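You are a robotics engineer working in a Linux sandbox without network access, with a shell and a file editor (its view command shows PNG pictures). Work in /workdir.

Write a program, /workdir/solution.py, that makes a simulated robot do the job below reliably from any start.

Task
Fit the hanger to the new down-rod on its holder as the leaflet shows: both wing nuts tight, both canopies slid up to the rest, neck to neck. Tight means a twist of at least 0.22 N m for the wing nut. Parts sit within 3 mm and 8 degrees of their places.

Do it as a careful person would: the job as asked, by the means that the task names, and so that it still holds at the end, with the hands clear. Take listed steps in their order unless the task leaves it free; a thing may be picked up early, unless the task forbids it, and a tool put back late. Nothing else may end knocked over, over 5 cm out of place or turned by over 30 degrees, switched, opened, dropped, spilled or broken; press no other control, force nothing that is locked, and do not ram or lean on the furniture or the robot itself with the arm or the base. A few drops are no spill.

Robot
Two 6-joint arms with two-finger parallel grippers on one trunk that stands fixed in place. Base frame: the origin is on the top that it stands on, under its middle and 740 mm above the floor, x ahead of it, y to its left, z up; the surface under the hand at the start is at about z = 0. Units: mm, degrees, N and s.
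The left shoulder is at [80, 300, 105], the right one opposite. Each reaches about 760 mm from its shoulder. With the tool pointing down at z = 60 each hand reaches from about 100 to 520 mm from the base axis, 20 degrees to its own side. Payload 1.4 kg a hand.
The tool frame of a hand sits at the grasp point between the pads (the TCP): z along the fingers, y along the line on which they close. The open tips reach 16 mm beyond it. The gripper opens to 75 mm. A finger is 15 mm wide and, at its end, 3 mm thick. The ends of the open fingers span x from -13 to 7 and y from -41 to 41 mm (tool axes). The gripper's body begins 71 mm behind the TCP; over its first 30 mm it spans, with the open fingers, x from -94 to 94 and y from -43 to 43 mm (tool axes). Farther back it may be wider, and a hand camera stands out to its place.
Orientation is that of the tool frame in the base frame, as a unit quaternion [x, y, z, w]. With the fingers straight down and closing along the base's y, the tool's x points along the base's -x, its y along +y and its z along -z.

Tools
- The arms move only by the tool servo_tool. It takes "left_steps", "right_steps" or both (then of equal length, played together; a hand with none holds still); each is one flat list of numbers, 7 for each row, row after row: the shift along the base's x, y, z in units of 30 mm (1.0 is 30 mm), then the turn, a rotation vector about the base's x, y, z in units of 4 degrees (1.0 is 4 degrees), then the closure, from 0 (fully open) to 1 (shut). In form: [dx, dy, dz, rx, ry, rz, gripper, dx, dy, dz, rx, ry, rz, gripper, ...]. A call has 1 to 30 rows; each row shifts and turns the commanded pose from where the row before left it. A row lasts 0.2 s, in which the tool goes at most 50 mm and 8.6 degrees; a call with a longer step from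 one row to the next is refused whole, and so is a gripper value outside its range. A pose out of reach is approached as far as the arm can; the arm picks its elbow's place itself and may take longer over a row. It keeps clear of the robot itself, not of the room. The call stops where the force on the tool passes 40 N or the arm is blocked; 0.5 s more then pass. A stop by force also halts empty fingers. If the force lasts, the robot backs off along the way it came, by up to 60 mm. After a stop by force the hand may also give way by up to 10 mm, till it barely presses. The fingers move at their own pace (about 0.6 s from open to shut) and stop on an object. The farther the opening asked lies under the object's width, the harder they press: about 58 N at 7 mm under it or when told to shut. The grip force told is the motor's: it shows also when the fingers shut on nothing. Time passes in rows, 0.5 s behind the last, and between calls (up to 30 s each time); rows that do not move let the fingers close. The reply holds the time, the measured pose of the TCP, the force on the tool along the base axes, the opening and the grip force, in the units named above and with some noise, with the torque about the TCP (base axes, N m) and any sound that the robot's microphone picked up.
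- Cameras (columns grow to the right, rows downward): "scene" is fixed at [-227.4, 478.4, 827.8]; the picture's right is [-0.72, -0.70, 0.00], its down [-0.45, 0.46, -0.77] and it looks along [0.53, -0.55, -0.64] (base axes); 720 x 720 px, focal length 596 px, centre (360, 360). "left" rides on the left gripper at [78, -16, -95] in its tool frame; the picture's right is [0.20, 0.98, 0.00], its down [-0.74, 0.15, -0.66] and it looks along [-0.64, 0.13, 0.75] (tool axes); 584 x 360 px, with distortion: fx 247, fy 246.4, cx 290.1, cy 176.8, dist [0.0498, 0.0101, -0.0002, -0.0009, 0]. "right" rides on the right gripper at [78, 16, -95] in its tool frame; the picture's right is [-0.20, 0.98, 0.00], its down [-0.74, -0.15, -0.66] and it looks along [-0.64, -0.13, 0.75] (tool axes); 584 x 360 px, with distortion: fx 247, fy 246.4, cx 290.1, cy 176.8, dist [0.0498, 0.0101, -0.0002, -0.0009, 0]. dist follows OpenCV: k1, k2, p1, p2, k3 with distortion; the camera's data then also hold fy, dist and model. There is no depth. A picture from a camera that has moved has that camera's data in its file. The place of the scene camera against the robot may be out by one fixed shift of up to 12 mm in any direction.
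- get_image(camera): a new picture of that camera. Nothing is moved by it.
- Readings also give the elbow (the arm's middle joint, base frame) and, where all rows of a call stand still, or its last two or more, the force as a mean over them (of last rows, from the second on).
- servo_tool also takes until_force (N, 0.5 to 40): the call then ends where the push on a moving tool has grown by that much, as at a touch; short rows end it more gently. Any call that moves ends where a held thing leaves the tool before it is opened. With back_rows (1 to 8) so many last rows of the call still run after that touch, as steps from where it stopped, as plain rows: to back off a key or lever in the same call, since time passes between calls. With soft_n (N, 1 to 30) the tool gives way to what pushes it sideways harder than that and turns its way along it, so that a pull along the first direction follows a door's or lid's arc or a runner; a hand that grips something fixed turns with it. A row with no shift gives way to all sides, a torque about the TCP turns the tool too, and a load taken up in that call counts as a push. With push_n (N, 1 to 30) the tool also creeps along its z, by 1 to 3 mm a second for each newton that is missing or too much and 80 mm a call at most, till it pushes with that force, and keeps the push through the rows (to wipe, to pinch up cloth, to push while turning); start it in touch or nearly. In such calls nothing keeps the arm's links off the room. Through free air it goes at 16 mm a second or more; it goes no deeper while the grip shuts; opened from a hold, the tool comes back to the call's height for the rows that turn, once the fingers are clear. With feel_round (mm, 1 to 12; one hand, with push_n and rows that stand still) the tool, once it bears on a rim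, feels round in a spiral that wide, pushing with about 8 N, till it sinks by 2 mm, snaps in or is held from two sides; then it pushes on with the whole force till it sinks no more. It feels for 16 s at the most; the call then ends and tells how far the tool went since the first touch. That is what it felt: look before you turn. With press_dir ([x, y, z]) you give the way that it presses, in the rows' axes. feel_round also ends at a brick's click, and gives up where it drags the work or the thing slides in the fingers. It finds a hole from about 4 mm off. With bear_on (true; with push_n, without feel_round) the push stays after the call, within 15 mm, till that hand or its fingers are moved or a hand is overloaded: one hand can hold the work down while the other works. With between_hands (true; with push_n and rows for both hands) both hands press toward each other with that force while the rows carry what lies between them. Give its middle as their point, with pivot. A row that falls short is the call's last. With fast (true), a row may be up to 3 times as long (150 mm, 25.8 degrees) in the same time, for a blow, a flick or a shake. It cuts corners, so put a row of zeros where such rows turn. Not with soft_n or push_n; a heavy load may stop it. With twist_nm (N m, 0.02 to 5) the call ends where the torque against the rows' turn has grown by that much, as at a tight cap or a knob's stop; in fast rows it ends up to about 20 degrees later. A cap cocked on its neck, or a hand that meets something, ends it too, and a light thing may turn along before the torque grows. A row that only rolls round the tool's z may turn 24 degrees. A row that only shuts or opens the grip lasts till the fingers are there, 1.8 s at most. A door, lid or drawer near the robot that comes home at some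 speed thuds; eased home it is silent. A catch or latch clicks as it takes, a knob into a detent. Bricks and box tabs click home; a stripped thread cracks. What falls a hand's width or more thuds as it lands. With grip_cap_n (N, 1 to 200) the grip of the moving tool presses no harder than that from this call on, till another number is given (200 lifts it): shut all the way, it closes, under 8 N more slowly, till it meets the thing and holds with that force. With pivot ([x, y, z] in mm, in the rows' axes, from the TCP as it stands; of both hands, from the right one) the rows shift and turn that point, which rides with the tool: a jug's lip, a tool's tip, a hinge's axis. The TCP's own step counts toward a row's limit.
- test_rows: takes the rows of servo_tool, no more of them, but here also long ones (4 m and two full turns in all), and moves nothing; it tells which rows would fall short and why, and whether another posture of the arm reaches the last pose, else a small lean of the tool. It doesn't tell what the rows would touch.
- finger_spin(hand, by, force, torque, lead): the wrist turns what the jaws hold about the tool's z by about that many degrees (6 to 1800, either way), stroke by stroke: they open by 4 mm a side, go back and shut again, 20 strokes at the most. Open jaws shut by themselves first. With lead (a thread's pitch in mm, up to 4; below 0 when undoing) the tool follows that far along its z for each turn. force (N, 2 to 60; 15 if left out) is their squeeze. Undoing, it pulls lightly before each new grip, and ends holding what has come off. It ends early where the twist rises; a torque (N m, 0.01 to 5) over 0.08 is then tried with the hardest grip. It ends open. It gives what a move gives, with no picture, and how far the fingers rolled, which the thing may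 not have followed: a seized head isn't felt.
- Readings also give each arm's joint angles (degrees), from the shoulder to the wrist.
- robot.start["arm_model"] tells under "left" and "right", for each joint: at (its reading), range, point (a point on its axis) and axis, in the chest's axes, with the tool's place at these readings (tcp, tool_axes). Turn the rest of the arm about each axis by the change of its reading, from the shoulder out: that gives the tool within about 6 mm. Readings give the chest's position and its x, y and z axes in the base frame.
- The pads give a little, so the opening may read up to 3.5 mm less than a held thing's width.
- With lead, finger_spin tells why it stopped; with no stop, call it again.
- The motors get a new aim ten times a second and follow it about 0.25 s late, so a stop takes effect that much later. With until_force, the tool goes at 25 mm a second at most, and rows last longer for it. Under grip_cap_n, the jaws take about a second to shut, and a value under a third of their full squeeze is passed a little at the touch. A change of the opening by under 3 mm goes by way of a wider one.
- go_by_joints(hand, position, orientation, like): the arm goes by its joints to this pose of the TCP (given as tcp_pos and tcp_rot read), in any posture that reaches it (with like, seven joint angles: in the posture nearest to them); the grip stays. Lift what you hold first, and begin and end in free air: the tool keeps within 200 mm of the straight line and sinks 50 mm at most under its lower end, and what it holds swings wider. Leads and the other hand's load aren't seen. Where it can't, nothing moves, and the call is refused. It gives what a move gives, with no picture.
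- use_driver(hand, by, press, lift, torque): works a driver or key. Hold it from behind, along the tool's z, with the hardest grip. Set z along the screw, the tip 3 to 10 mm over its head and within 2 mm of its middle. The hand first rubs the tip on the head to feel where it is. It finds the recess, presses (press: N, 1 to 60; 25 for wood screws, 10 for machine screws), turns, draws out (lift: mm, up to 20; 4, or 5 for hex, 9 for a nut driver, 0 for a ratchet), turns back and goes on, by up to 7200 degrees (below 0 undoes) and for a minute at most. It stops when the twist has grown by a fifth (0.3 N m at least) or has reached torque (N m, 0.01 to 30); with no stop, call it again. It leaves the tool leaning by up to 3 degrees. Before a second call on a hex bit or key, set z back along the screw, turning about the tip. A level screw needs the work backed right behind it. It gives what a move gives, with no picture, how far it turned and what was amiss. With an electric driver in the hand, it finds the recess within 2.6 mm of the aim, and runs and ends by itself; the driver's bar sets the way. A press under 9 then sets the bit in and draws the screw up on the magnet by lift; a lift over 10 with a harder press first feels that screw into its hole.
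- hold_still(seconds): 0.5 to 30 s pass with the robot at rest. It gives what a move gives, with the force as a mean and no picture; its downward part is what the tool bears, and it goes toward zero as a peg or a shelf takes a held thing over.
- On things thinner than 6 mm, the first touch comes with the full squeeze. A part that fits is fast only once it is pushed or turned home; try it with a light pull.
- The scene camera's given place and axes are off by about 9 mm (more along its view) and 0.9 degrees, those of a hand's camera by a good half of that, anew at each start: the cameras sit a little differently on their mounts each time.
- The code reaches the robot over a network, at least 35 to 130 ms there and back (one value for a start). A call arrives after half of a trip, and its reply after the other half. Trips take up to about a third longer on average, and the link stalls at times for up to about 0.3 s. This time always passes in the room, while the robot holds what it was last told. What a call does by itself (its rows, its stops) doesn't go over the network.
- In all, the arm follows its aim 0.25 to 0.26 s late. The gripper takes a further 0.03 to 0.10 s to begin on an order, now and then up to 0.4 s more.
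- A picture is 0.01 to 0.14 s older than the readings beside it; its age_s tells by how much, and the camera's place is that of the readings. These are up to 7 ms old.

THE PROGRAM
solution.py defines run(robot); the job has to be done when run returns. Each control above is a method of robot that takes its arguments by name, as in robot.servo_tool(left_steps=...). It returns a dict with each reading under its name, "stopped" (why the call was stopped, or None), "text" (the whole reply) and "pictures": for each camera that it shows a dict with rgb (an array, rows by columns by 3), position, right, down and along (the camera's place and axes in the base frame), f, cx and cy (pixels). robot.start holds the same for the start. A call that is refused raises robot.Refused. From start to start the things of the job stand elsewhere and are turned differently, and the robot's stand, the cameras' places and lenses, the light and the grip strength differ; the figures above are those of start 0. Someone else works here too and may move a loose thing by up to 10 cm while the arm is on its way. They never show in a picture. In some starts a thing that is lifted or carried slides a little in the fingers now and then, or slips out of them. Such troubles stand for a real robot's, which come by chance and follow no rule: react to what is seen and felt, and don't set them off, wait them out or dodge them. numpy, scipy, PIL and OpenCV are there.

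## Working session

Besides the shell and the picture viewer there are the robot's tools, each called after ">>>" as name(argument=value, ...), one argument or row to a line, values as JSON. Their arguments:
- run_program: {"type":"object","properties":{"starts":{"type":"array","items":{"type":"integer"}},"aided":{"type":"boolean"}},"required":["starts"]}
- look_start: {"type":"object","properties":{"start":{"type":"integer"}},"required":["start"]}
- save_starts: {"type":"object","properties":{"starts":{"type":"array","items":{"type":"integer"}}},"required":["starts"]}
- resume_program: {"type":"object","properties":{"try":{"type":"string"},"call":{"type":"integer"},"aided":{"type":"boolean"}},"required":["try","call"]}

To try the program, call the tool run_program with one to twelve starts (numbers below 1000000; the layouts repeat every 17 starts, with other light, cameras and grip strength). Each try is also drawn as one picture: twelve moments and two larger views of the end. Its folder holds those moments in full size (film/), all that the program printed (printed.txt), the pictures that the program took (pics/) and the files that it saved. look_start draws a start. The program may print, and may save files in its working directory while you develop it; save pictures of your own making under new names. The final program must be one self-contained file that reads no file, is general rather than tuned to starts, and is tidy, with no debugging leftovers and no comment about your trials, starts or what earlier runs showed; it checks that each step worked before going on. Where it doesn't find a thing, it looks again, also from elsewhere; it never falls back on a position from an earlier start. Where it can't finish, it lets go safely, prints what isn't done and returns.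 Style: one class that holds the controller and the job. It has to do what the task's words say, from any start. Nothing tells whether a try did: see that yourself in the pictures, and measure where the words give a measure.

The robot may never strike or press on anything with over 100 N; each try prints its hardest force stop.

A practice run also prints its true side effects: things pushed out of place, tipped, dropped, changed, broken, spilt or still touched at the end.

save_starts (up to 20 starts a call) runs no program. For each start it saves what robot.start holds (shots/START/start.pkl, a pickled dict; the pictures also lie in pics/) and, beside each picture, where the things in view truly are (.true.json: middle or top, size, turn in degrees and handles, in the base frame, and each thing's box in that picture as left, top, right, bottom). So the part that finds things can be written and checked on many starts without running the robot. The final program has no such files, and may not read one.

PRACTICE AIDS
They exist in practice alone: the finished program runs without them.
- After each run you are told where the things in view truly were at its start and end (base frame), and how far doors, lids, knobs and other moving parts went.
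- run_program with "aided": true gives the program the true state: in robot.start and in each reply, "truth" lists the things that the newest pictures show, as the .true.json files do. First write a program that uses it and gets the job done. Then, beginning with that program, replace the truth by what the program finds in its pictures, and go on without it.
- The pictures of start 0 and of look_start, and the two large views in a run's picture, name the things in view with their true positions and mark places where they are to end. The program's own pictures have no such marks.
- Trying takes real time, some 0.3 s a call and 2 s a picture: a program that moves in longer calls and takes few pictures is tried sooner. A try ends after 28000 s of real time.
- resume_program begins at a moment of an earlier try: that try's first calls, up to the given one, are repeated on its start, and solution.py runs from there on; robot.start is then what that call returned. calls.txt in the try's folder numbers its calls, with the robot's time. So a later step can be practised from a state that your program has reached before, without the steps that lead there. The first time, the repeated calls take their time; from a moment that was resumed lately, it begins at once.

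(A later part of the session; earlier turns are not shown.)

```bash
cd /workdir && cat src/e_job.py | head -520
```

```text
# --------------------------------------------------------------------------
# The controller and the job
# --------------------------------------------------------------------------

DEAD_BAND = np.array([0.07, 0.23, 0.16, 0.42, 0.38, 0.45])
LEAST_STEP = np.array([0.02, 0.02, 0.025, 0.04, 0.05, 0.12])
STIFFNESS = np.radians([80, 80, 80, 10, 10, 10])
BASE_PLAY = 0.12
WRIST_PLAY = np.array([0, 0, 0, 0.2, 0.2, 0])
# An arm's errors: joint offsets, give under gravity, passing slack, and its foot's shift and tilt.
OFFSETS, GIVE, SLACK, FOOT = slice(0, 6), slice(6, 12), slice(12, 18), slice(18, 23)
USUAL_ERRORS = np.r_[np.zeros(6), 0, 0.035, 0.07, 0.15, 0.2, 0, np.zeros(8), -1, 0, -0.6]
ERROR_SIZES = np.r_[1.6, 1.6, 1.8, 2.8, 2.6, 2.8, 0.001, 0.015, 0.05, 0.12, 0.15, 0.1,
                    0.11, 0.07, 0.08, 0.09, 0.09, 0.12, 9, 3, 2, 0.3, 0.4]
STAND_SIZES = np.array([14.0, 14.0, 1.0])
WATCHED = slice(-6, None)
VIEW_NOISE = spread_of(0.15, 0.15, 0.15, 0.04, 0.04, 0.04)
GRIP_DOUBT = spread_of(0.6, 0.3, 0.6, 0.7, 1.5, 1.5)
SLIDE = spread_of(3, 0.3, 3, 1, 7, 1)
BOLT_PLAY = np.c_[spread_of(0.25, 0.25, 0.1, 0, 0, 1), [0.3, 0, 0, 0, 0.8, 0], [0, -0.3, 0, 0.8, 0, 0]]
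ROD_PLAY = np.c_[spread_of(0.3, 0.4, 0.3, 0.05, 1, 0.01), [0.8, 0, 0, 0, 0, 0.34]]
PARKED = np.array([70.0, -25, 105, 70, 0, 0])
TIGHT = 0.4
UNSEEN = block(-380, 200, -740, 360, 0, 48)
UNDER_SHELF = block(88, 275, -349, 35, 0, 60)
WORKROOM = block(-45, 45, -420, 30, 0, 130)
ROD_ROOM = block(-42, 42, -425, REST_END, 0, 100)
SPOTS = lattice(np.arange(-370, 211, 20), np.arange(-710, 331, 20), [14])
# Offsets for one try after another: along and across the line of sight, and for a bolt's head about its shank.
PECKS = np.array([[0, 0, 0], [0, 0, 0], [1, 0, 0], [-1, 0, 0], [0, 0.9, 10], [0, -0.9, -10], [0, 0, 20], [2, 0, 0],
                  [-2, 0, 0], [1, 1, -20], [-1, -1, 10], [1, -1, -10], [-1, 1, 30], [0, 0, 0]])


class Trouble(Exception):
    """A step did not work as meant."""


class Missing(Trouble):
    """A part is not where it was last seen."""


class HangerFitter:
    """All poses are kept in the bench's frame; only readings and aims are in the robot's base frame."""

    def __init__(self, robot):
        self.robot = robot
        self.errors = np.r_[np.zeros(3), USUAL_ERRORS, USUAL_ERRORS, np.zeros(6)]
        self.sizes = np.r_[STAND_SIZES, ERROR_SIZES, ERROR_SIZES, np.zeros(6)]
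        self.watched = None
        self.doubt = np.diag(self.sizes ** 2)
        self.arms = {}
        for k, hand in enumerate(HANDS):
            reading = self.reading_in(robot.start, hand)
            self.arms[hand] = Record(
                name=hand, index=3 + len(ERROR_SIZES) * k + np.arange(len(ERROR_SIZES)), aim=reading, closure=0.0,
                joints=joints_for(ROOTS[hand], reading), play=0.0, expected=reading, trimming=0.3,
                load=None, parked=PARKED * [1 - 2 * k, 1, 1, 1, 1, 1],
                given_mount=inverse(reading) @ camera_of(robot.start["pictures"][hand]), mount=None,
                lens=lens_of(robot.start["pictures"][hand]))
        self.note(robot.start)
        self.things, self.fitted, self.chance = [], [None] * len(STEPS), np.random.default_rng(0)
        self.searching, self.last_seen, self.misses, self.upset, self.setbacks = True, None, [], False, 0

    @property
    def bolts(self):
        return self.fitted[:2]

    @property
    def rod(self):
        return self.fitted[4]

    def is_fitted(self, thing):
        return any(thing is other for other in self.fitted)

    # ---- where the arms truly are ----

    @staticmethod
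    def reading_in(reply, hand):
        return pose(reply[hand + "_tcp_pos"], Rotation.from_quat(reply[hand + "_tcp_rot"]).as_matrix())

    def note(self, reply):
        self.reply = reply
        for hand, arm in self.arms.items():
            self.note_pose(arm, self.reading_in(reply, hand))
            arm.width = reply[hand + "_gripper_width"]
            arm.force = np.array(reply[hand + "_contact_force"])

    def note_pose(self, arm, reading):
        """Take a new reading; what was known of the joints' slack fades as they move."""
        joints = joints_for(ROOTS[arm.name], reading)
        keep = np.ones(len(self.errors))
        keep[arm.index[SLACK]] = np.exp(-np.abs(joints - arm.joints).max() / 25 - np.abs(joints - arm.joints) / 8)
        self.errors *= keep
        self.doubt = self.doubt * np.outer(keep, keep) + np.diag((1 - keep ** 2) * self.sizes ** 2)
        arm.play = np.clip(arm.play + joints[0] - arm.joints[0], -BASE_PLAY, BASE_PLAY)
        arm.joints, arm.reading = joints, reading

    def root(self, arm, errors=None):
        errors = self.errors if errors is None else errors
        foot = errors[arm.index[FOOT]]
        stand = pose((*errors[:2], 0), turn(Z, errors[2]))
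        return stand @ ROOTS[arm.name] @ pose(foot[:3], turn([*foot[3:], 0]))

    def joint_errors(self, arm, joints, errors=None):
        own = (self.errors if errors is None else errors)[arm.index]
        torques = gravity_torques(joints)
        return own[OFFSETS] + own[GIVE] * torques + own[SLACK] + WRIST_PLAY * np.tanh(torques / 0.15)

    def posture(self, arm, errors=None):
        return arm.joints + self.joint_errors(arm, arm.joints, errors) - arm.play * np.eye(6)[0]

    def tool(self, arm, errors=None):
        return tool_at(self.root(arm, errors), self.posture(arm, errors))

    def picture(self, arm):
        picture = self.robot.get_image(camera=arm.name)["pictures"][arm.name]
        self.note_pose(arm, camera_of(picture) @ inverse(arm.given_mount))
        view = Record(rgb=picture["rgb"], lens=lens_of(picture), camera=arm.mount, fields={}, width=arm.width, arm=arm)
        view.hidden = None if arm.mount is None else gripper_mask(view, np.eye(4), arm.width)
        return view

    def find_mount(self, arm, views):
        """Where the camera sits on the gripper, from the fingers in views at several openings."""
        def rim(line):
            return (line.materials[:, 0] != line.materials[:, 1]) & (line.points[:, 2] > -45)

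        shifts, scores = lattice(*[np.arange(-15, 15.1, 1.5)] * 3), 0
        for view in views:
            view.camera = arm.given_mount
            line = outline(view, finger_mesh(view.width), np.eye(4))
            line = subset(line, rim(line) & (line.points[:, 2] > -25))
            scores = scores + edge_scores(view, line.points - shifts[:, None], line.normals, 3).sum(1)
        centre = pose(arm.given_mount[:3, 3])
        found = fit(views, [placed(finger_mesh(view.width), inverse(centre)) for view in views], centre,
                    spread_of(4, 4, 4, 0.3, 0.3, 0.3), (5, 3, 2, 2), keep=lambda line: rim(
                        Record(materials=line.materials, points=apply(centre, line.points))),
                    errors=np.r_[-shifts[scores.argmax()] / 4, 0, 0, 0])
        arm.mount = centre @ inverse(found.frame) @ arm.given_mount
        return found.share

    def camera_slopes(self, arm, point):
        """How a point that rides with the camera moves and turns with each of the errors."""
        tool, slopes = self.tool(arm), np.zeros((6, len(self.errors)))
        rider = inverse(tool) @ pose(point)
        for k in (0, 1, 2, *arm.index):
            errors = self.errors.copy()
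            errors[k] += 0.01
            slopes[:, k] = difference(self.tool(arm, errors) @ rider, tool @ rider) / 0.01
        return slopes

    def unsureness(self, arm):
        """How far the tool may be from where it is thought to be."""
        slopes = self.camera_slopes(arm, self.tool(arm)[:3, 3])[:3]
        return min(1.5 * np.sqrt(np.linalg.eigvalsh(slopes @ self.doubt @ slopes.T)[-1]), 35.0)

    def absorb(self, found, slopes, spread, doubt):
        """Update the errors from a fit within the spread, whose pose depends on them by the slopes."""
        gain = doubt @ np.linalg.solve(spread, slopes).T
        self.errors = self.errors + gain @ found.errors
        self.doubt = doubt - gain @ (np.eye(6) - found.doubt) @ gain.T
        if self.watched:
            self.watched.frame = nudged(self.watched.frame, self.errors[WATCHED])
            self.watched.spread = root_of(self.doubt[WATCHED, WATCHED])
        self.errors[WATCHED] = 0

    def place_camera(self, arm, view):
        """Set the view's camera from the readings, and improve it and the arm's errors from the bench's edges."""
        camera = view.camera = self.tool(arm) @ arm.mount
        centre = pose(camera[:3, 3])
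        slopes = -self.camera_slopes(arm, camera[:3, 3])
        mesh, around = placed(BENCH_MESH, inverse(centre)), self.scenery(bench=False)
        more = np.zeros(len(self.errors))
        more[arm.index] = 0.3 * ERROR_SIZES
        best = None
        for doubt in (self.doubt, self.doubt + np.diag(more ** 2)):
            spread = root_of(slopes @ doubt @ slopes.T + VIEW_NOISE ** 2)
            found = fit_bench(view, mesh, centre, spread, around)
            needed = max(np.interp(found.loose, (1.5, 5), (0.45, 0.6)), best[0].share + 0.1 if best else 0)
            if found.share > needed and found.support > np.interp(found.loose, (1.5, 8), (20, 110)):
                best = found, slopes, spread, doubt
            if found.loose > 8 or found.share > 0.58 or found.total < 200:
                break
        view.anchored = best is not None
        view.found = best[0] if best else found  #dev
        if best:
            self.absorb(*best)
            view.camera = nudged(camera, -best[2] @ best[0].errors)
        view.tool = view.camera @ inverse(arm.mount)
        return view

    def scenery(self, without=(), bench=True):
        meshes = [placed(thing.kind.mesh, thing.frame) for thing in self.things
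                  if not any(thing is skipped for skipped in without)] + [BENCH_MESH] * bench
        return joined(*meshes) if meshes else None

    def look(self, arm):
        view = self.picture(arm)
        self.carry_along(arm, self.tool(arm))
        self.place_camera(arm, view)
        self.carry_along(arm, view.tool)
        return view

    @staticmethod
    def carry_along(arm, tool):
        if arm.load:
            arm.load.thing.frame = tool @ arm.load.grip

    def calibrate(self):
        """Find the cameras' true mounts from pictures of the fingers at several openings."""
        views = {hand: [] for hand in HANDS}
        for closure in (0.0, 0.5, 0.8, 1.0):
            rows = [0.0] * 6 + [closure]
            self.note(self.robot.servo_tool(left_steps=rows * 3, right_steps=rows * 3))
            for hand, arm in self.arms.items():
                arm.closure = closure
                views[hand].append(self.picture(arm))
        for hand, arm in self.arms.items():
            self.find_mount(arm, views[hand])

    # ---- moving ----

    def send(self, arm, aims, still=0, **options):
        """Play a row for each aim, then rows that stand still. False where the robot stopped short."""
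        rows, last = [], arm.aim
        for aim in aims:
            step = difference(aim, last)
            count = int(max(np.linalg.norm(step[:3]) / 48, np.linalg.norm(step[3:]) / 8.4)) + 1
            rows += [np.r_[step[:3] / 30 / count, step[3:] / 4 / count, arm.closure]] * count
            last = aim
        rows += [np.r_[np.zeros(6), arm.closure]] * still
        for first in range(0, len(rows), 30):
            steps = {arm.name + "_steps": np.concatenate(rows[first:first + 30]).tolist()}
            self.note(self.robot.servo_tool(**steps, **options))
            if self.reply["stopped"] or "out of reach" in self.reply["text"]:
                arm.aim, arm.trimming = arm.reading, 0.6
                return False
        arm.aim = last
        return True

    def follow(self, arm, postures, still=0, **options):
        """Go through true postures, each joint's aim leading by what friction and the load's weight hold it back."""
        wanted = postures - self.joint_errors(arm, postures)
        wanted = postures - self.joint_errors(arm, wanted)
        aims, last, play, way = [], arm.joints - arm.play * np.eye(6)[0], arm.play, np.zeros(6)
        for joints in wanted:
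            moving = np.abs(joints - last) > LEAST_STEP
            way, last = np.where(moving, np.sign(joints - last), way), np.where(moving, joints, last)
            play = way[0] * BASE_PLAY if way[0] else play
            aims.append(joints + way * DEAD_BAND + play * np.eye(6)[0])
        if arm.load:
            aims -= gravity_torques(postures, [(6, arm.load.thing.kind.mass, arm.load.grip[:3, 3])]) / STIFFNESS
        arm.expected = tool_at(ROOTS[arm.name], wanted[-1] + play * np.eye(6)[0])
        arm.way = way  #dev
        return self.send(arm, tool_at(ROOTS[arm.name], np.clip(aims, JOINT_LOW + 0.5, JOINT_HIGH - 0.5)), still, **options)

    def trim(self, arm):
        """At rest in free air: rows are relative, so take a share of the miss as an error in the aim kept track of."""
        miss = difference(arm.reading, arm.expected)
        arm.aim = nudged(arm.aim, arm.trimming * np.clip(miss, -4, 4))
        arm.trimming = max(arm.trimming / (1 + arm.trimming), 0.12)

    def other(self, arm):
        return self.arms[HANDS[arm.name == "left"]]

    def stand(self):
        return pose((*self.errors[:2], 0), turn(Z, self.errors[2]))

    def obstacles(self, arm, without=(), planning=False):
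        """All that this arm must keep off; when planning, the other arm counts as parked."""
        other = self.other(arm)
        loads = [held.load.thing for held in self.arms.values() if held.load]
        things = [moved(thing.kind.solids, thing.frame) for thing in self.things
                  if not any(thing is skipped for skipped in (*without, *loads))]
        links = link_frames(self.root(other), other.parked if planning else self.posture(other))
        return np.concatenate([BENCH_SOLIDS, moved(ROBOT_SOLIDS, self.stand()), arm_solids(links), *things]
                              + [UNSEEN] * self.searching)

    def balls(self, arm):
        balls = gripper_balls(arm.name, arm.width)
        if arm.load:
            own = arm.load.thing.kind.balls
            balls = np.r_[balls, np.c_[apply(arm.load.grip, own[:, :3]), own[:, 3]]]
        return balls

    def travel(self, arm, goal):
        """Go to a tool pose through free air, the slower the nearer anything is, and come to rest there."""
        root, balls, solids = self.root(arm), self.balls(arm), self.obstacles(arm)
        path = free_path(root, self.posture(arm), joints_for(root, goal), balls, solids, 22 + self.unsureness(arm),
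                         self.joint_errors(arm, arm.joints))
        if path is None:
            raise Trouble("no free way")
        tools = tool_at(root, path)
        lengths = np.linalg.norm(np.diff(carried(tools, balls), axis=0), axis=2).max(1)
        turns = np.linalg.norm(turn_of(tools[1:, :3, :3] @ tools[:-1, :3, :3].transpose(0, 2, 1)), axis=1)
        speeds = np.clip(8 + 1.2 * clearance(root, path, balls, solids), 10, 45)
        times = np.r_[0, np.cumsum(np.maximum(lengths / speeds[1:], turns / 7.5))]
        ramp = np.linspace(0, 1, int(times[-1]) + 4)[1:]
        ramp = np.cumsum(np.minimum(np.minimum(ramp, ramp[::-1]) * len(ramp) / 3, 1))
        postures = np.stack([np.interp(ramp / ramp[-1] * times[-1], times, column) for column in path.T], 1)
        if not self.follow(arm, postures, 3):
            raise Trouble("the arm was stopped on its way")
        self.trim(arm)

    def park(self, arm):
        if np.abs(self.posture(arm) - arm.parked).max() > 5:
            self.travel(arm, tool_at(self.root(arm), arm.parked))

    def glide(self, arm, goal, speed=6.0, still=0):
        """Go straight to a tool pose, by speed millimetres a row."""
        step = difference(goal, self.tool(arm))
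        count = int(max(np.linalg.norm(step[:3]), 2 * np.linalg.norm(step[3:])) / speed) + 1
        postures = joints_for(self.root(arm), between(self.tool(arm), goal, count))
        if not self.follow(arm, postures, still):
            raise Trouble("the hand was stopped")
        self.carry_along(arm, self.tool(arm))

    def hover(self, arm, goal, speed=6.0):
        """Go straight to a tool pose in free air and come to rest there."""
        self.glide(arm, goal, speed, still=3)
        self.trim(arm)

    def set_jaws(self, arm, opening, still=2, **options):
        arm.closure = float(np.clip(1 - opening / OPEN, 0, 1))
        self.send(arm, [], still, **options)

    def shut(self, arm, force):
        for _ in range(4):
            before = arm.width
            self.set_jaws(arm, 0, still=2, grip_cap_n=force)
            if abs(arm.width - before) < 0.5 or self.reply[arm.name + "_gripper_force"] > 0.5 * min(force, 50):
                break

    # ---- choosing poses ----

    def reach_costs(self, arm, tools):
        """The postures for tool poses, and a cost that grows as they near the joints' limits."""
        joints = joints_for(self.root(arm), tools)
        margin = joint_margin(joints - self.joint_errors(arm, arm.joints))
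        return joints, np.where(margin > 3, np.maximum(14 - margin, 0) ** 2 / 40, np.inf)

    def pose_costs(self, arm, stages, opening, solids):
        """Costs for hands that pass through stages: pairs of tool poses and the gap wanted there."""
        balls = gripper_balls(arm.name, opening)
        stages = [(*self.reach_costs(arm, tools), gap) for tools, gap in stages]
        costs = np.max([cost for _, cost, _ in stages], 0)
        for joints, _, wanted in stages:
            left = np.flatnonzero(np.isfinite(costs))
            if len(left):
                unique, back = np.unique(joints[left].round(2), axis=0, return_inverse=True)
                gaps = clearance(self.root(arm), unique, balls, solids, spare=4.0)[back.ravel()]
                costs[left] += np.where(gaps > 1.2, 3 * np.maximum(1 - gaps / wanted, 0) ** 2, np.inf)
        return costs

    def can_reach(self, arm, tool, opening, thing, give):
        """Whether the hand, if raised by give, could still stand at this pose around the thing."""
        joints = joints_for(self.root(arm), shifted(tool, give * Z))
        gap = clearance(self.root(arm), joints, gripper_balls(arm.name, opening), self.obstacles(arm, [thing]))[0]
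        return gap > 0.5 and joint_margin(joints - self.joint_errors(arm, arm.joints)) > 1

    def lookouts(self, arm, points, near, far, unlike=(), steep=50):
        """Batches of tool poses from which the camera sees one of the points, the handiest first.

        Those that look along a direction in unlike come last.
        """
        chance, count = self.chance, 4000
        points = np.atleast_2d(points)[chance.integers(len(np.atleast_2d(points)), size=count)]
        towards = unit(np.c_[chance.uniform(-1, 1, (count, 2)) * np.tan(np.radians(steep)), -np.ones(count)])
        rays = unit(np.c_[chance.uniform(-0.35, 0.35, count), chance.uniform(-0.45, -0.12, count), np.ones(count)])
        frames = []
        for ahead, other in ((towards, chance.normal(size=(count, 3))), (rays, X)):
            aside = unit(np.cross(ahead, other))
            frames.append(np.stack([aside, np.cross(ahead, aside), ahead], -1))
        cameras, ranges = np.tile(np.eye(4), (count, 1, 1)), chance.uniform(near, far, count)
        cameras[:, :3, :3] = frames[0] @ frames[1].transpose(0, 2, 1)
        cameras[:, :3, 3] = points - towards * ranges[:, None]
        tools = cameras @ inverse(arm.mount)
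        joints, costs = self.reach_costs(arm, tools)
        costs += self.effort(arm, joints) + (ranges - near) / 40 + 6 * (1 + towards[:, 2])
        for direction in unlike:
            costs += 8 * np.maximum(1 - np.degrees(np.arccos(np.clip(towards @ direction, -1, 1))) / 35, 0)
        order = np.argsort(costs)[:min(np.isfinite(costs).sum(), 600)]
        balls, solids, gap = self.balls(arm), self.obstacles(arm), 18 + self.unsureness(arm)
        for first in range(0, len(order), 50):
            batch = order[first:first + 50]
            sight = points[batch, None] - towards[batch, None] * np.linspace(12, near, 25)[:, None]
            free = gaps_to(BENCH_SOLIDS, sight, np.linspace(1, 10, 25)) > 0
            free &= clearance(self.root(arm), joints[batch], balls, solids) > gap
            if free.any():
                yield tools[batch[free]]

    def effort(self, arm, joints):
        return np.abs((joints - self.posture(arm)) * [1, 1, 1, 0.6, 0.6, 0.4]).max(-1) / 40

    def holds_for(self, arm, thing, frame, solids):
        """The grasps of the thing lying at this frame that the arm can make: holds in its frame, widths and costs."""
        tools, widths = grasps_of(thing.kind, frame)
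        costs = (np.degrees(np.arccos(-tools[:, 2, 2].clip(-1, 1))) / 35) ** 2
        for width in set(widths):
            own = tools[widths == width]
            costs[widths == width] += self.pose_costs(arm, visits(own, 25 * Z), width + thing.kind.slack, solids)
        grasps = Record(holds=inverse(frame) @ tools, widths=widths, leads=np.tile(Z, (len(tools), 1)), costs=costs)
        return subset(grasps, np.isfinite(costs))

    def awkward_holds_for(self, arm, thing, solids):
        """The same for the best few grasps in any attitude."""
        kind, grasps = thing.kind, awkward_grasps(thing.kind, thing.frame, self.chance)
        costs = grasps.costs + self.reach_costs(arm, grasps.tools)[1]
        costs[carried(grasps.tools, gripper_balls(arm.name, 30)[::7])[..., 2].min(1) < -2] = np.inf
        grasps = subset(grasps, np.argsort(costs)[:min(np.isfinite(costs).sum(), 2500)])
        for width in set(grasps.widths):
            own = grasps.widths == width
            stages = visits(grasps.tools[own], leads=grasps.leads[own])
            grasps.costs[own] += self.pose_costs(arm, stages, width + kind.slack, solids)
        best = np.argsort(grasps.costs)[:min(np.isfinite(grasps.costs).sum(), 150)]
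        best = (k for k in best if fits_between(kind, thing.frame, grasps.tools[k], grasps.widths[k], grasps.leads[k], solids))
        grasps.holds = inverse(thing.frame) @ grasps.tools
        return subset(grasps, list(islice(best, 25)))

    def sight_costs(self, arm, marks, tools):
        """How badly the camera sees marks (poses, marks, 3) from these tool poses: aslant, or not at all."""
        cameras = tools @ arm.mount
        sights = marks - cameras[:, None, :3, 3]
        seen = in_frame(arm.lens, to_pixels(arm.lens, sights @ cameras[:, :3, :3]), 30)
        return (6 * (1 + unit(sights)[..., 2]) + 3 * ~seen).mean(1)

    def plan(self, arm, thing, grasps, target, solids):
        """The best of these grasps with which the arm takes the thing to the target, or None."""
        kind, best = thing.kind, None
        goals = np.concatenate([frame @ kind.symmetries[:None if target.any_way_round else 1] for frame in target.frames])
        for width in set(grasps.widths):
            own = subset(grasps, grasps.widths == width)
            ends = (goals[:, None] @ own.holds).reshape(-1, 4, 4)
            stages = visits(ends, -target.way * (target.entry + target.approach))
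            stages += [(turned(np.eye(4), turn(Z, -angle), target.marks[0]) @ stages[0][0], 6)
                       for angle in np.arange(target.sweep, 0, -30)]
            costs = self.pose_costs(arm, stages, width + kind.slack - 2, solids)
            if target.care:
                costs += target.care * self.sight_costs(arm, target.marks[None], ends)
            costs = costs.reshape(len(goals), -1) + own.costs
            goal, hold = np.unravel_index(costs.argmin(), costs.shape)
            if costs.min() < (best.cost if best else np.inf):
                best = Record(arm=arm, thing=thing, target=target, cost=costs.min(), hold=own.holds[hold], width=width,
                              lead=own.leads[hold], goal=goals[goal], aside=np.zeros(3), awkward=False)
        return best

    def best_plan(self, thing, grasps, targets, solids):
        """The best plan of both arms; the later targets are second choices."""
        best = None
        for rank, target in enumerate(targets):
            for hand, arm in self.arms.items():
                if len(grasps[hand].holds) and (best is None or best.cost > 1.5 * rank):
                    plan = self.plan(arm, thing, grasps[hand], target, solids[hand])
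                    if plan and (best is None or plan.cost + 1.5 * rank < best.cost):
                        best, plan.cost = plan, plan.cost + 1.5 * rank
        return best

    def free_spots(self, thing):
        """Places on the mat with room around them, the roomiest and handiest first."""
        spots = lattice(np.arange(-300, -40, 20), np.arange(-620, 380, 20), [20])
        solids = np.r_[self.obstacles(self.arms["left"], [thing], planning=True), WORKROOM]
        room = distances(solids, spots * [1, 1, 0.2]).min(0) - min(thing.kind.radius, 60)
        reach = np.min([np.abs(np.linalg.norm(spots - self.root(arm)[:3, 3], axis=1) - 370)
                        for arm in self.arms.values()], 0)
        merit = np.minimum(room, 60) - reach / 5 - np.linalg.norm(spots - thing.frame[:3, 3], axis=1) / 20
        chosen = []
        for spot in spots[np.argsort(-merit)][:(room > 12).sum()]:
            if room[(spots == spot).all(1)][0] > 12 and all(np.linalg.norm(spot - other) > 70 for other in chosen):
                chosen.append(spot)
        return np.array(chosen) * [1, 1, 0]

    def staging_plan(self, thing, grasps, targets, solids, limit):
        """A plan to lay the thing down where it can be taken anew for the targets, at a cost under the limit."""
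        kind, best, found = thing.kind, None, 0
        rest = kind.rests[kind is CANOPY]
        for spot in self.free_spots(thing)[:6]:
            for yaw in range(0, 1 if kind.turns > 2 and kind is not CANOPY else 360, 30):
                frame = pose(spot, turn(Z, yaw)) @ rest
                if distances(solids["left"], apply(frame, kind.corners[::5])).min() < 8:
                    continue
                anew = {hand: self.holds_for(arm, thing, frame, solids[hand]) for hand, arm in self.arms.items()}
                second = self.best_plan(thing, anew, targets, solids)
                if second and second.cost < limit:
                    first = self.best_plan(thing, grasps, [on_mat([frame])], solids)
                    if first and max(first.cost, second.cost) < limit:
                        found += 1
                        first.cost += second.cost
                        best = first if best is None or first.cost < best.cost else best
            if found > 2 or best and best.cost < 6:
                break
        return best

    def rescue_plan(self, thing, grasps, solids):
        """A plan to bring the thing to a roomy spot, turned towards lying flat as far as the hand can."""
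        kind, axes, best = thing.kind, thing.frame[:3, :3], None
        up = np.sign(axes[2, 2]) * Z if kind.flips else Z
        righting = turn_of(turn_onto(axes[:, 2], up)) * all(kind is not other for other in (CANOPY, ROD, BOLT))
        spots = self.free_spots(thing)[:3]
        for left in np.arange(0, np.linalg.norm(righting) + 5, 10) if len(spots) else ():
            leaning = turn(righting, 1 - left / max(np.linalg.norm(righting), 1)) @ axes
            rest = pose((0, 0, 1.5 - (kind.corners @ leaning[2]).min()), leaning)
            frames = [pose(spot, turn(Z, yaw)) @ rest for spot in spots for yaw in range(0, 360, 20)]
            plan = self.best_plan(thing, grasps, [on_mat(frames, False)], solids)
            if plan and (best is None or plan.cost + left / 5 < best.cost):
                best, plan.cost, plan.awkward = plan, plan.cost + left / 5, True
        return best

    def options(self, things):
        for thing in things:
            solids = {hand: self.obstacles(arm, [thing], planning=True) for hand, arm in self.arms.items()}
            yield thing, {hand: self.holds_for(arm, thing, thing.frame, solids[hand]) for hand, arm in self.arms.items()}, solids

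    def choose(self, things, targets, straight=True):
        """Which of the things to take and how: straight to a target if that is easy, else to a better place."""
        options = list(self.options(things))
        plans = [self.best_plan(thing, grasps, targets, solids) for thing, grasps, solids in options if straight]
        direct = cheapest(plans)
        if direct and (direct.cost < 7 or direct.thing.moves):
            return direct
        options.sort(key=lambda option: min(np.min(own.costs, initial=99) for own in option[1].values()))
        for thing, grasps, solids in options:
```

```bash
cd /workdir && sed -n 520,880p src/e_job.py
```

```text
        for thing, grasps, solids in options:
            if any(len(own.holds) for own in grasps.values()):
                staging = self.staging_plan(thing, grasps, targets, solids, direct.cost - 1 if direct else np.inf)
                if staging:
                    return staging
        return direct or cheapest(self.rescue_plan(
            thing, {hand: self.awkward_holds_for(arm, thing, solids[hand]) for hand, arm in self.arms.items()}, solids)
            for thing, _, solids in options)

    # ---- looking over the bench ----

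    def find_stand(self):
        """Where the robot stands at the bench, roughly, from the scene camera."""
        picture = self.robot.get_image(camera="scene")["pictures"]["scene"]
        found = find_bench(Record(rgb=picture["rgb"], lens=lens_of(picture), camera=camera_of(picture), hidden=None,
                                  fields={}))
        stand = inverse(found.frame)
        self.errors[:3] = *stand[:2, 3], heading(stand[:3, 0])
        return found.share

    def sights(self, arm, view, cameras, spots):
        """How well cameras with this view's lens and fingers would see each spot, from 0 to 1."""
        local = (spots - cameras[:, None, :3, 3]) @ cameras[:, :3, :3]
        pixels, ranges = to_pixels(view.lens, local), np.linalg.norm(local, axis=2)
        seen = (local[..., 2] > 20) & in_frame(view.lens, pixels, 15)
        seen &= sample(cv2.dilate(view.hidden, np.ones((21, 21))), pixels, cv2.INTER_NEAREST) == 0
        solids = np.r_[BENCH_SOLIDS, moved(ROBOT_SOLIDS, self.stand())]
        some = seen.any(0)
        seen[:, some] &= ~screened(solids[solids[:, 2] > 19], cameras[:, :3, 3], spots[some])
        steep = (cameras[:, 2:3, 3] - spots[:, 2]) / ranges
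        return seen * np.clip((420 - ranges) / 100, 0, 1) * np.clip((steep - 0.4) / 0.2, 0, 1)

    def best_lookout(self, arm, view, spots, needs, unlike=()):
        """The tool pose that shows most of what is still needed of the spots, and how much that is."""
        batches = list(self.lookouts(arm, spots[needs > 0], 200, 310, unlike, steep=40))
        if not batches:
            return None, 0
        tools = np.concatenate(batches)[:250]
        gains = np.minimum(self.sights(arm, view, tools @ arm.mount, spots[needs > 0]), needs[needs > 0]).sum(1)
        merits = gains / (4 + self.effort(arm, joints_for(self.root(arm), tools)))
        for direction in unlike:
            merits *= np.clip(np.linalg.norm((tools @ arm.mount)[:, :3, 2] - direction, axis=1) / 0.6, 0.05, 1)
        return tools[merits.argmax()], gains[merits.argmax()]

    def look_from(self, arm, tool):
        """Go to a tool pose and look; the view also tells what is known to stand in it, apart from the wood."""
        self.travel(arm, tool)
        view = self.look(arm)
        links = [arm_solids(link_frames(self.root(own), self.posture(own))) for own in (arm, self.other(arm))]
        solids = np.concatenate([ROOM_SOLIDS, moved(ROBOT_SOLIDS, self.stand()), links[0][:2], links[1]])
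        view.screens = joined(solid_mesh(solids), *[placed(thing.kind.mesh, thing.frame) for thing in self.fitted if thing])
        view.screens.materials[:] = OTHER
        return view

    def try_look(self, arm, tool):
        """The view from a tool pose in a list, which is empty where the arm does not get there."""
        try:
            return [self.look_from(arm, tool)]
        except Trouble as trouble:
            self.say("no look", trouble)  #dev
            self.setbacks += 1
            if self.setbacks > 30:
                raise
            return []

    def anchor(self, arm):
        """Learn the arm's errors from views of the wooden fixtures from several sides."""
        edges = BENCH_MESH.edges[BENCH_MESH.edges[..., 2].min(1) > 1]
        lengths = np.linalg.norm(edges[:, 1] - edges[:, 0], axis=1)
        edges = edges[self.chance.choice(len(edges), 300, p=lengths / lengths.sum())]
        marks = edges[:, 0] + self.chance.uniform(size=(300, 1)) * (edges[:, 1] - edges[:, 0]) + Z
        self.set_jaws(arm, 0)
        view, views, tried = self.picture(arm), [], []
        for _ in range(10):
            tool, _ = self.best_lookout(arm, view, marks, np.ones(len(marks)), tried)
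            for view in [] if tool is None else self.try_look(arm, tool):
                tried.append(view.camera[:3, 2])
                views += [view] * view.anchored
            if len(views) == 3:
                return views
        raise Trouble("the holder is not seen")

    def survey(self, spots, views=(), times=2.0):
        """Take pictures till each spot has been seen so many times, as far as the arms can."""
        views, needs = list(views), np.full(len(spots), times)
        for view in views:
            needs -= self.sights(view.arm, view, view.camera[None], spots)[0]
        reaches = {hand: np.linalg.norm(spots - self.root(arm)[:3, 3], axis=1) for hand, arm in self.arms.items()}
        for arm in self.arms.values():
            own = (reaches[arm.name] < 700) & (reaches[arm.name] <= reaches[self.other(arm).name])
            view = None
            while (own * needs).max() > 0.3 and len(views) < 40:
                if view is None:
                    self.park(self.other(arm))
                    self.set_jaws(arm, 0)
                    view = self.picture(arm)
                tool, gain = self.best_lookout(arm, view, spots, own * needs)
                if gain < min(7, len(spots) / 20):
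                    break
                for view in self.try_look(arm, tool):
                    views.append(view)
                    needs -= self.sights(arm, view, view.camera[None], spots)[0]
        return views

    def close_views(self, point, count=2):
        """Pictures of a point from nearby and from different sides, by the nearer arm if it can."""
        views = []
        for arm in sorted(self.arms.values(), key=lambda arm: np.linalg.norm(self.root(arm)[:3, 3] - point)):
            while len(views) < count:
                self.park(self.other(arm))
                tools = next(self.lookouts(arm, point, 140, 260, [unit(point - view.camera[:3, 3]) for view in views]), None)
                if tools is None:
                    break
                arm.closure = 1.0
                views += self.try_look(arm, tools[0])
        return views

    def lacking(self, kind):
        return sum(step.kind is kind for step in STEPS) - sum(thing.kind is kind for thing in self.things)

    def add_part(self, stock, kind, found, views):
        """Enter a part that was found, unless a known one lies there or it has been sought there in vain before."""
        place = found.frame[:3, 3]
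        taken = any(distances(moved(thing.kind.solids, thing.frame), place[None]).min() < 3 * (thing.kind is kind) - 1
                    or thing.kind is kind and np.linalg.norm(thing.frame[:3, 3] - place) < 8 for thing in self.things)
        if taken or sum(missed is kind and np.linalg.norm(at - place) < 8 for missed, at in self.misses) > 1:
            return
        if kind is BOLT:
            found.frame = find_flats(views_on(views, kind, found.frame, self.scenery()), found.frame, self.scenery(), 1)
        spread = spread_of(2, 2, 2, 4, 4, 4) if found.leaning else spread_of(2, 2, 0.6, 0.6, 0.6, 4)
        spread[3:] *= min(1, 30 / kind.radius)
        if kind is ROD:
            spread = widened(spread, seen_from(found.frame, spread_of(0, 0, 0, 4, 0, 0)))
        self.things.append(thing_of(kind, found.frame, spread))
        cross_out(stock, self.things[-1])
        self.say("found", kind.name, found.frame[:3, 3], found.share, found.leaning)  #dev

    def take_stock(self, views, spots):
        """Add the lacking parts that the views show among the spots; doubtful ones are looked at more closely."""
        stock = colour_map(views, spots)
        for thing in self.things:
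            cross_out(stock, thing)
        for kind in filter(self.lacking, KINDS):
            doubtful = []
            for proposal in islice(proposals(stock, kind), self.lacking(kind) + 4):
                found = identify(views, kind, proposal, self.scenery())
                if found and found.share > 0.56 and not found.leaning and kind is not ROD:
                    self.add_part(stock, kind, found, views)
                elif found and found.share > 0.25:
                    doubtful.append((found.share * proposal.score, proposal, found))
                if self.lacking(kind) <= sum(found.share > 0.5 for *_, found in doubtful):
                    break
            for _, proposal, found in sorted(doubtful, key=lambda entry: -entry[0]):
                place = found.frame[:3, 3]
                if self.lacking(kind) and all(np.linalg.norm(place - thing.frame[:3, 3]) > 10 for thing in self.things):
                    self.say("doubtful", kind.name, place, found.share, proposal.score, found.leaning)  #dev
                    if kind is ROD:
                        close = [view for end in (-X, X) for view in self.close_views(apply(found.frame, ROD_HOLE * end))]
                        found = close and find_holes(close, found.frame, self.scenery())
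                    else:
                        close = self.close_views(place)
                        found = identify(close, kind, proposal, self.scenery())
                    if found and found.share > 0.4:
                        self.add_part(stock, kind, found, close)

    def find_parts(self, views=()):
        """Search till all parts are known, first around the place where one was lost."""
        solids = np.r_[BENCH_SOLIDS[BENCH_SOLIDS[:, 2] > 25], moved(ROBOT_SOLIDS, self.stand()), UNDER_SHELF]
        spots = SPOTS[distances(solids, SPOTS).min(0) > 8]
        apart = 0 * spots[:, 0] if self.last_seen is None else np.linalg.norm((spots - self.last_seen)[:, :2], axis=1)
        for radius in (2000, 2000) if self.last_seen is None else (125, 260, 2000):
            self.searching = any(map(self.lacking, KINDS))
            if self.searching:
                self.take_stock(self.survey(spots[apart < radius], views), spots[apart < radius])
                views = ()
        if any(map(self.lacking, KINDS)):
            self.misses = []
        self.searching, self.last_seen = False, None

    # ---- seeing parts closely ----

    def watch(self, thing):
        """Carry this thing's pose along with the arms' errors from now on."""
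        self.watched = thing
        self.doubt[WATCHED, :] = self.doubt[:, WATCHED] = 0
        if thing:
            self.doubt[WATCHED, WATCHED] = thing.spread @ thing.spread.T

    def refine(self, arm, thing, view, leeways=(0.0, 2.5), least=0.33):
        """Improve a resting thing's pose from the arm's newest view; False where it is not seen there."""
        if thing is not self.watched:
            self.watch(thing)
        slopes = -self.camera_slopes(arm, thing.frame[:3, 3])
        slopes[:, WATCHED] = np.eye(6)
        around, before, best = self.scenery([thing]), thing.frame, None
        for leeway in leeways:
            doubt = self.doubt.copy()
            doubt[WATCHED, WATCHED] += spread_of(leeway, leeway, 0.3 * leeway, leeway, leeway, 3 * leeway) ** 2
            spread = root_of(slopes @ doubt @ slopes.T + VIEW_NOISE ** 2)
            found = locate([view], thing.kind, thing.frame, spread, around)
            self.last = found  #dev
            if found.support > 6 and found.share > (best[0].share + 0.15 if best else least * thing.kind.contrast):
                best = found, slopes, spread, doubt
            if found.share > 0.62 * thing.kind.contrast:
                break
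        if best:
            self.absorb(*best)
            thing.frame = unspun(thing.kind, thing.frame, before)
            view.camera = self.tool(arm) @ arm.mount
        return best is not None

    def refine_grip(self, arm, view):
        """Measure how the load lies in the fingers, which it may have slid between; False where it is not seen."""
        load, kind = arm.load, arm.load.thing.kind
        fingers = finger_mesh(arm.width)
        around = joined(fingers, box(-900, 900, -900, 900, 300, 301, OTHER))
        close = Record(rgb=view.rgb, lens=view.lens, camera=arm.mount, hidden=None, fields={})
        band = np.zeros(view.rgb.shape[:2], np.uint8)
        band[int(project(close, [[-5, -40, -60], [-5, 40, -60]])[:, 1].min()) - 12:] = 1
        for pixel in outline(close, fingers, np.eye(4), placed(kind.mesh, load.grip), spacing=1).pixels:
            cv2.circle(band, tuple(pixel.round().astype(int).tolist()), 1, 1, -1)
        close.hidden = band
        found = locate([close], kind, load.taken, load.doubt, around)
        self.fits = [found]  #dev
        for scale in (1, 2.5):
            if found.share < 0.85 * load.share / scale ** 0.5:
                slid = locate([close], kind, load.taken, widened(load.doubt, scale * SLIDE), around)
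                self.fits.append(slid)  #dev
                if slid.support > 1.1 * found.support + 4 and slid.share > found.share + 0.08:
                    found, load.taken, load.doubt = slid, slid.frame, widened(slid.spread, GRIP_DOUBT)
        if found.share < 0.25 * kind.contrast:
            return False
        load.grip, load.spread = unspun(kind, found.frame, load.grip), found.spread
        load.share = max(found.share, 0.9 * load.share)
        self.carry_along(arm, self.tool(arm))
        return True

    # ---- picking up and putting in place ----

    def grasp(self, plan):
        """Close in on the plan's part by sight and take hold of it; False where it lies too differently for the plan."""
        arm, thing, kind = plan.arm, plan.thing, plan.thing.kind
        opening = plan.width + kind.slack
        self.park(self.other(arm))
        arm.closure = 1 - opening / OPEN
        self.travel(arm, backed(thing.frame @ plan.hold, 40, plan.lead))
        for distance in (min(kind.radius / 3 + 7, 18), 0):
            view = self.look(arm)
            if not self.refine(arm, thing, view):
                self.misses.append((kind, thing.frame[:3, 3]))
                raise Missing(thing)
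            if kind is BOLT:
                thing.frame = find_flats([view], thing.frame, self.scenery([thing]))
            tool = thing.frame @ plan.hold
            if not self.can_reach(arm, tool, opening, thing, 3 + thing.replans):
                thing.replans += 1
                return False
            if distance:
                self.hover(arm, backed(tool, distance, plan.lead))
        self.glide(arm, backed(tool, 3, plan.lead))
        self.glide(arm, shifted(tool, -1.3 * Z * (kind is STRAP or kind is WASHER)), speed=2.5, still=1)
        self.shut(arm, min(kind.force, 20) if plan.awkward else kind.force)
        if not self.may_hold(arm, plan.width if not plan.awkward else 0) or arm.width > opening - 2:
            raise Missing(thing)
        grip = inverse(self.tool(arm)) @ thing.frame
        grip[1, 3] = inverse(plan.hold)[1, 3]
        self.watch(None)
        arm.load = Record(thing=thing, grip=grip, taken=grip, spread=GRIP_DOUBT, share=0.95 * kind.contrast,
                          doubt=widened(GRIP_DOUBT, plan.awkward * spread_of(2, 1, 2, 10, 10, 10)), width=arm.width)
        return True

    @staticmethod
    def may_hold(arm, width):
        """Whether the opening allows for a thing of this width; the pads give, so a thin one does not show."""
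        return width < 4 or max(width - 7, 0.8) < arm.width < width + 3

    def check_load(self, arm):
        """Look at the load and measure how it lies in the fingers."""
        view = self.look(arm)
        if not (self.may_hold(arm, arm.load.width) and self.refine_grip(arm, view)):
            raise Trouble(f"the {arm.load.thing.kind.name} has slipped")
        return view

    def let_go(self, arm, frame, spread, opening):
        """Open the fingers on a load that rests at this frame, draw back and look whether it does."""
        thing = arm.load.thing
        self.set_jaws(arm, opening)
        thing.frame, thing.spread, arm.load = frame, spread, None
        self.hover(arm, backed(self.tool(arm), 40), speed=8)
        view = self.look(arm)
        if not self.refine(arm, thing, view):
            raise Missing(thing)
        return view

    def put_down(self, plan):
        arm, thing, goal = plan.arm, plan.thing, plan.goal
        self.travel(arm, shifted(goal, 18 * Z) @ inverse(arm.load.grip))
        self.refine_grip(arm, self.look(arm))
        tool = shifted(goal, -0.7 * Z) @ inverse(arm.load.grip)
        if plan.awkward:
            tool = goal @ plan.hold
            goal = tool @ arm.load.grip
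        balls = gripper_balls(arm.name, plan.width + thing.kind.slack)
        tool = shifted(tool, Z * max(0, -1 - (apply(tool, balls[:, :3])[:, 2] - balls[:, 3]).min()))
        self.glide(arm, tool, speed=3, still=2)
        thing.moves += 1
        self.let_go(arm, nearest_rest(thing.kind, goal), spread_of(2, 2, 0.3, 2, 2, 5), arm.width + thing.kind.slack)

    def measure_carriers(self, arm, view, way):
        """Find how the bolts stand in their pockets or, for what goes along it, how the rod lies."""
        for thing, play in [(self.rod, ROD_PLAY)] if way is Y else [(bolt, BOLT_PLAY) for bolt in self.bolts if bolt]:
            thing.spread = widened(thing.spread * 0.5, play)
            self.watch(thing)
            self.refine(arm, thing, view, leeways=(0.0,), least=0.4)
        self.watch(None)

    def peck(self, plan, attempt, view):
        """Aim the next try a little differently."""
        way, (along, across, twist) = plan.target.way, PECKS[attempt % len(PECKS)]
        sight = unit(np.cross(way, np.cross(plan.target.marks.mean(0) - view.camera[:3, 3], way)))
        plan.aside = along * sight + across * np.cross(way, sight)
        if plan.thing.kind is BOLT:
            plan.goal = turned(plan.goal, turn(Z, twist - PECKS[max(attempt - 1, 0) % len(PECKS), 2]))

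    def lined_up(self, goal, target, depth):
        """The goal, moved sideways to where the bolts or the rod are at that depth past their ends."""
        if target.way is Y:
            along = self.rod.frame[:3, 0] * np.sign(self.rod.frame[1, 0])
            post = self.rod.frame[:3, 3] + (max(depth, 0) - 150.2) * along
            return shifted(turned(goal, turn_onto(Y, along), target.marks[0]), (post - target.marks[0]) * [1, 0, 1])
        if not target.bolts:
            return goal
        posts = np.array([apply(self.bolts[k].frame, (21 - max(depth, 0)) * Z) for k in target.bolts])
        offsets = (posts - target.marks) * [1, 1, 0]
        yaw = np.degrees((offsets[-1, 0] - offsets[0, 0]) / PITCH)
        return shifted(turned(goal, turn(Z, yaw)), offsets.mean(0))

    def progress(self, plan, depth):
        """How far the load's bores have at least gone onto their places, and how far they are off them sideways."""
        target = plan.target
        offsets = (apply(self.lined_up(plan.goal, target, depth) @ inverse(plan.goal), target.marks)
                   - apply(plan.thing.frame @ inverse(plan.goal), target.marks))
        along = offsets @ target.way
        return target.entry - along.max(), np.linalg.norm(offsets - along[:, None] * target.way, axis=1).max()

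    def tool_for(self, plan, depth):
        """The tool pose that holds the load at this depth on its place."""
        place, target = self.lined_up(plan.goal, plan.target, depth), plan.target
        return shifted(place, (depth - target.entry) * target.way + plan.aside) @ inverse(plan.arm.load.grip)

    def engage(self, plan, pushes, enough):
        """Start the load onto its place by light tries, till a picture shows it centred and deep enough."""
        arm, thing, target = plan.arm, plan.thing, plan.target
        self.travel(arm, self.tool_for(plan, -target.approach))
        for attempt in range(len(PECKS)):
            view = self.check_load(arm)
            self.measure_carriers(arm, view, target.way)
            if not self.can_reach(arm, self.tool_for(plan, target.entry), arm.width + 3, thing, 6):
                raise Trouble(f"the {thing.kind.name} lies badly in the fingers")
            self.peck(plan, attempt, view)
            self.hover(arm, self.tool_for(plan, -4.5))
```

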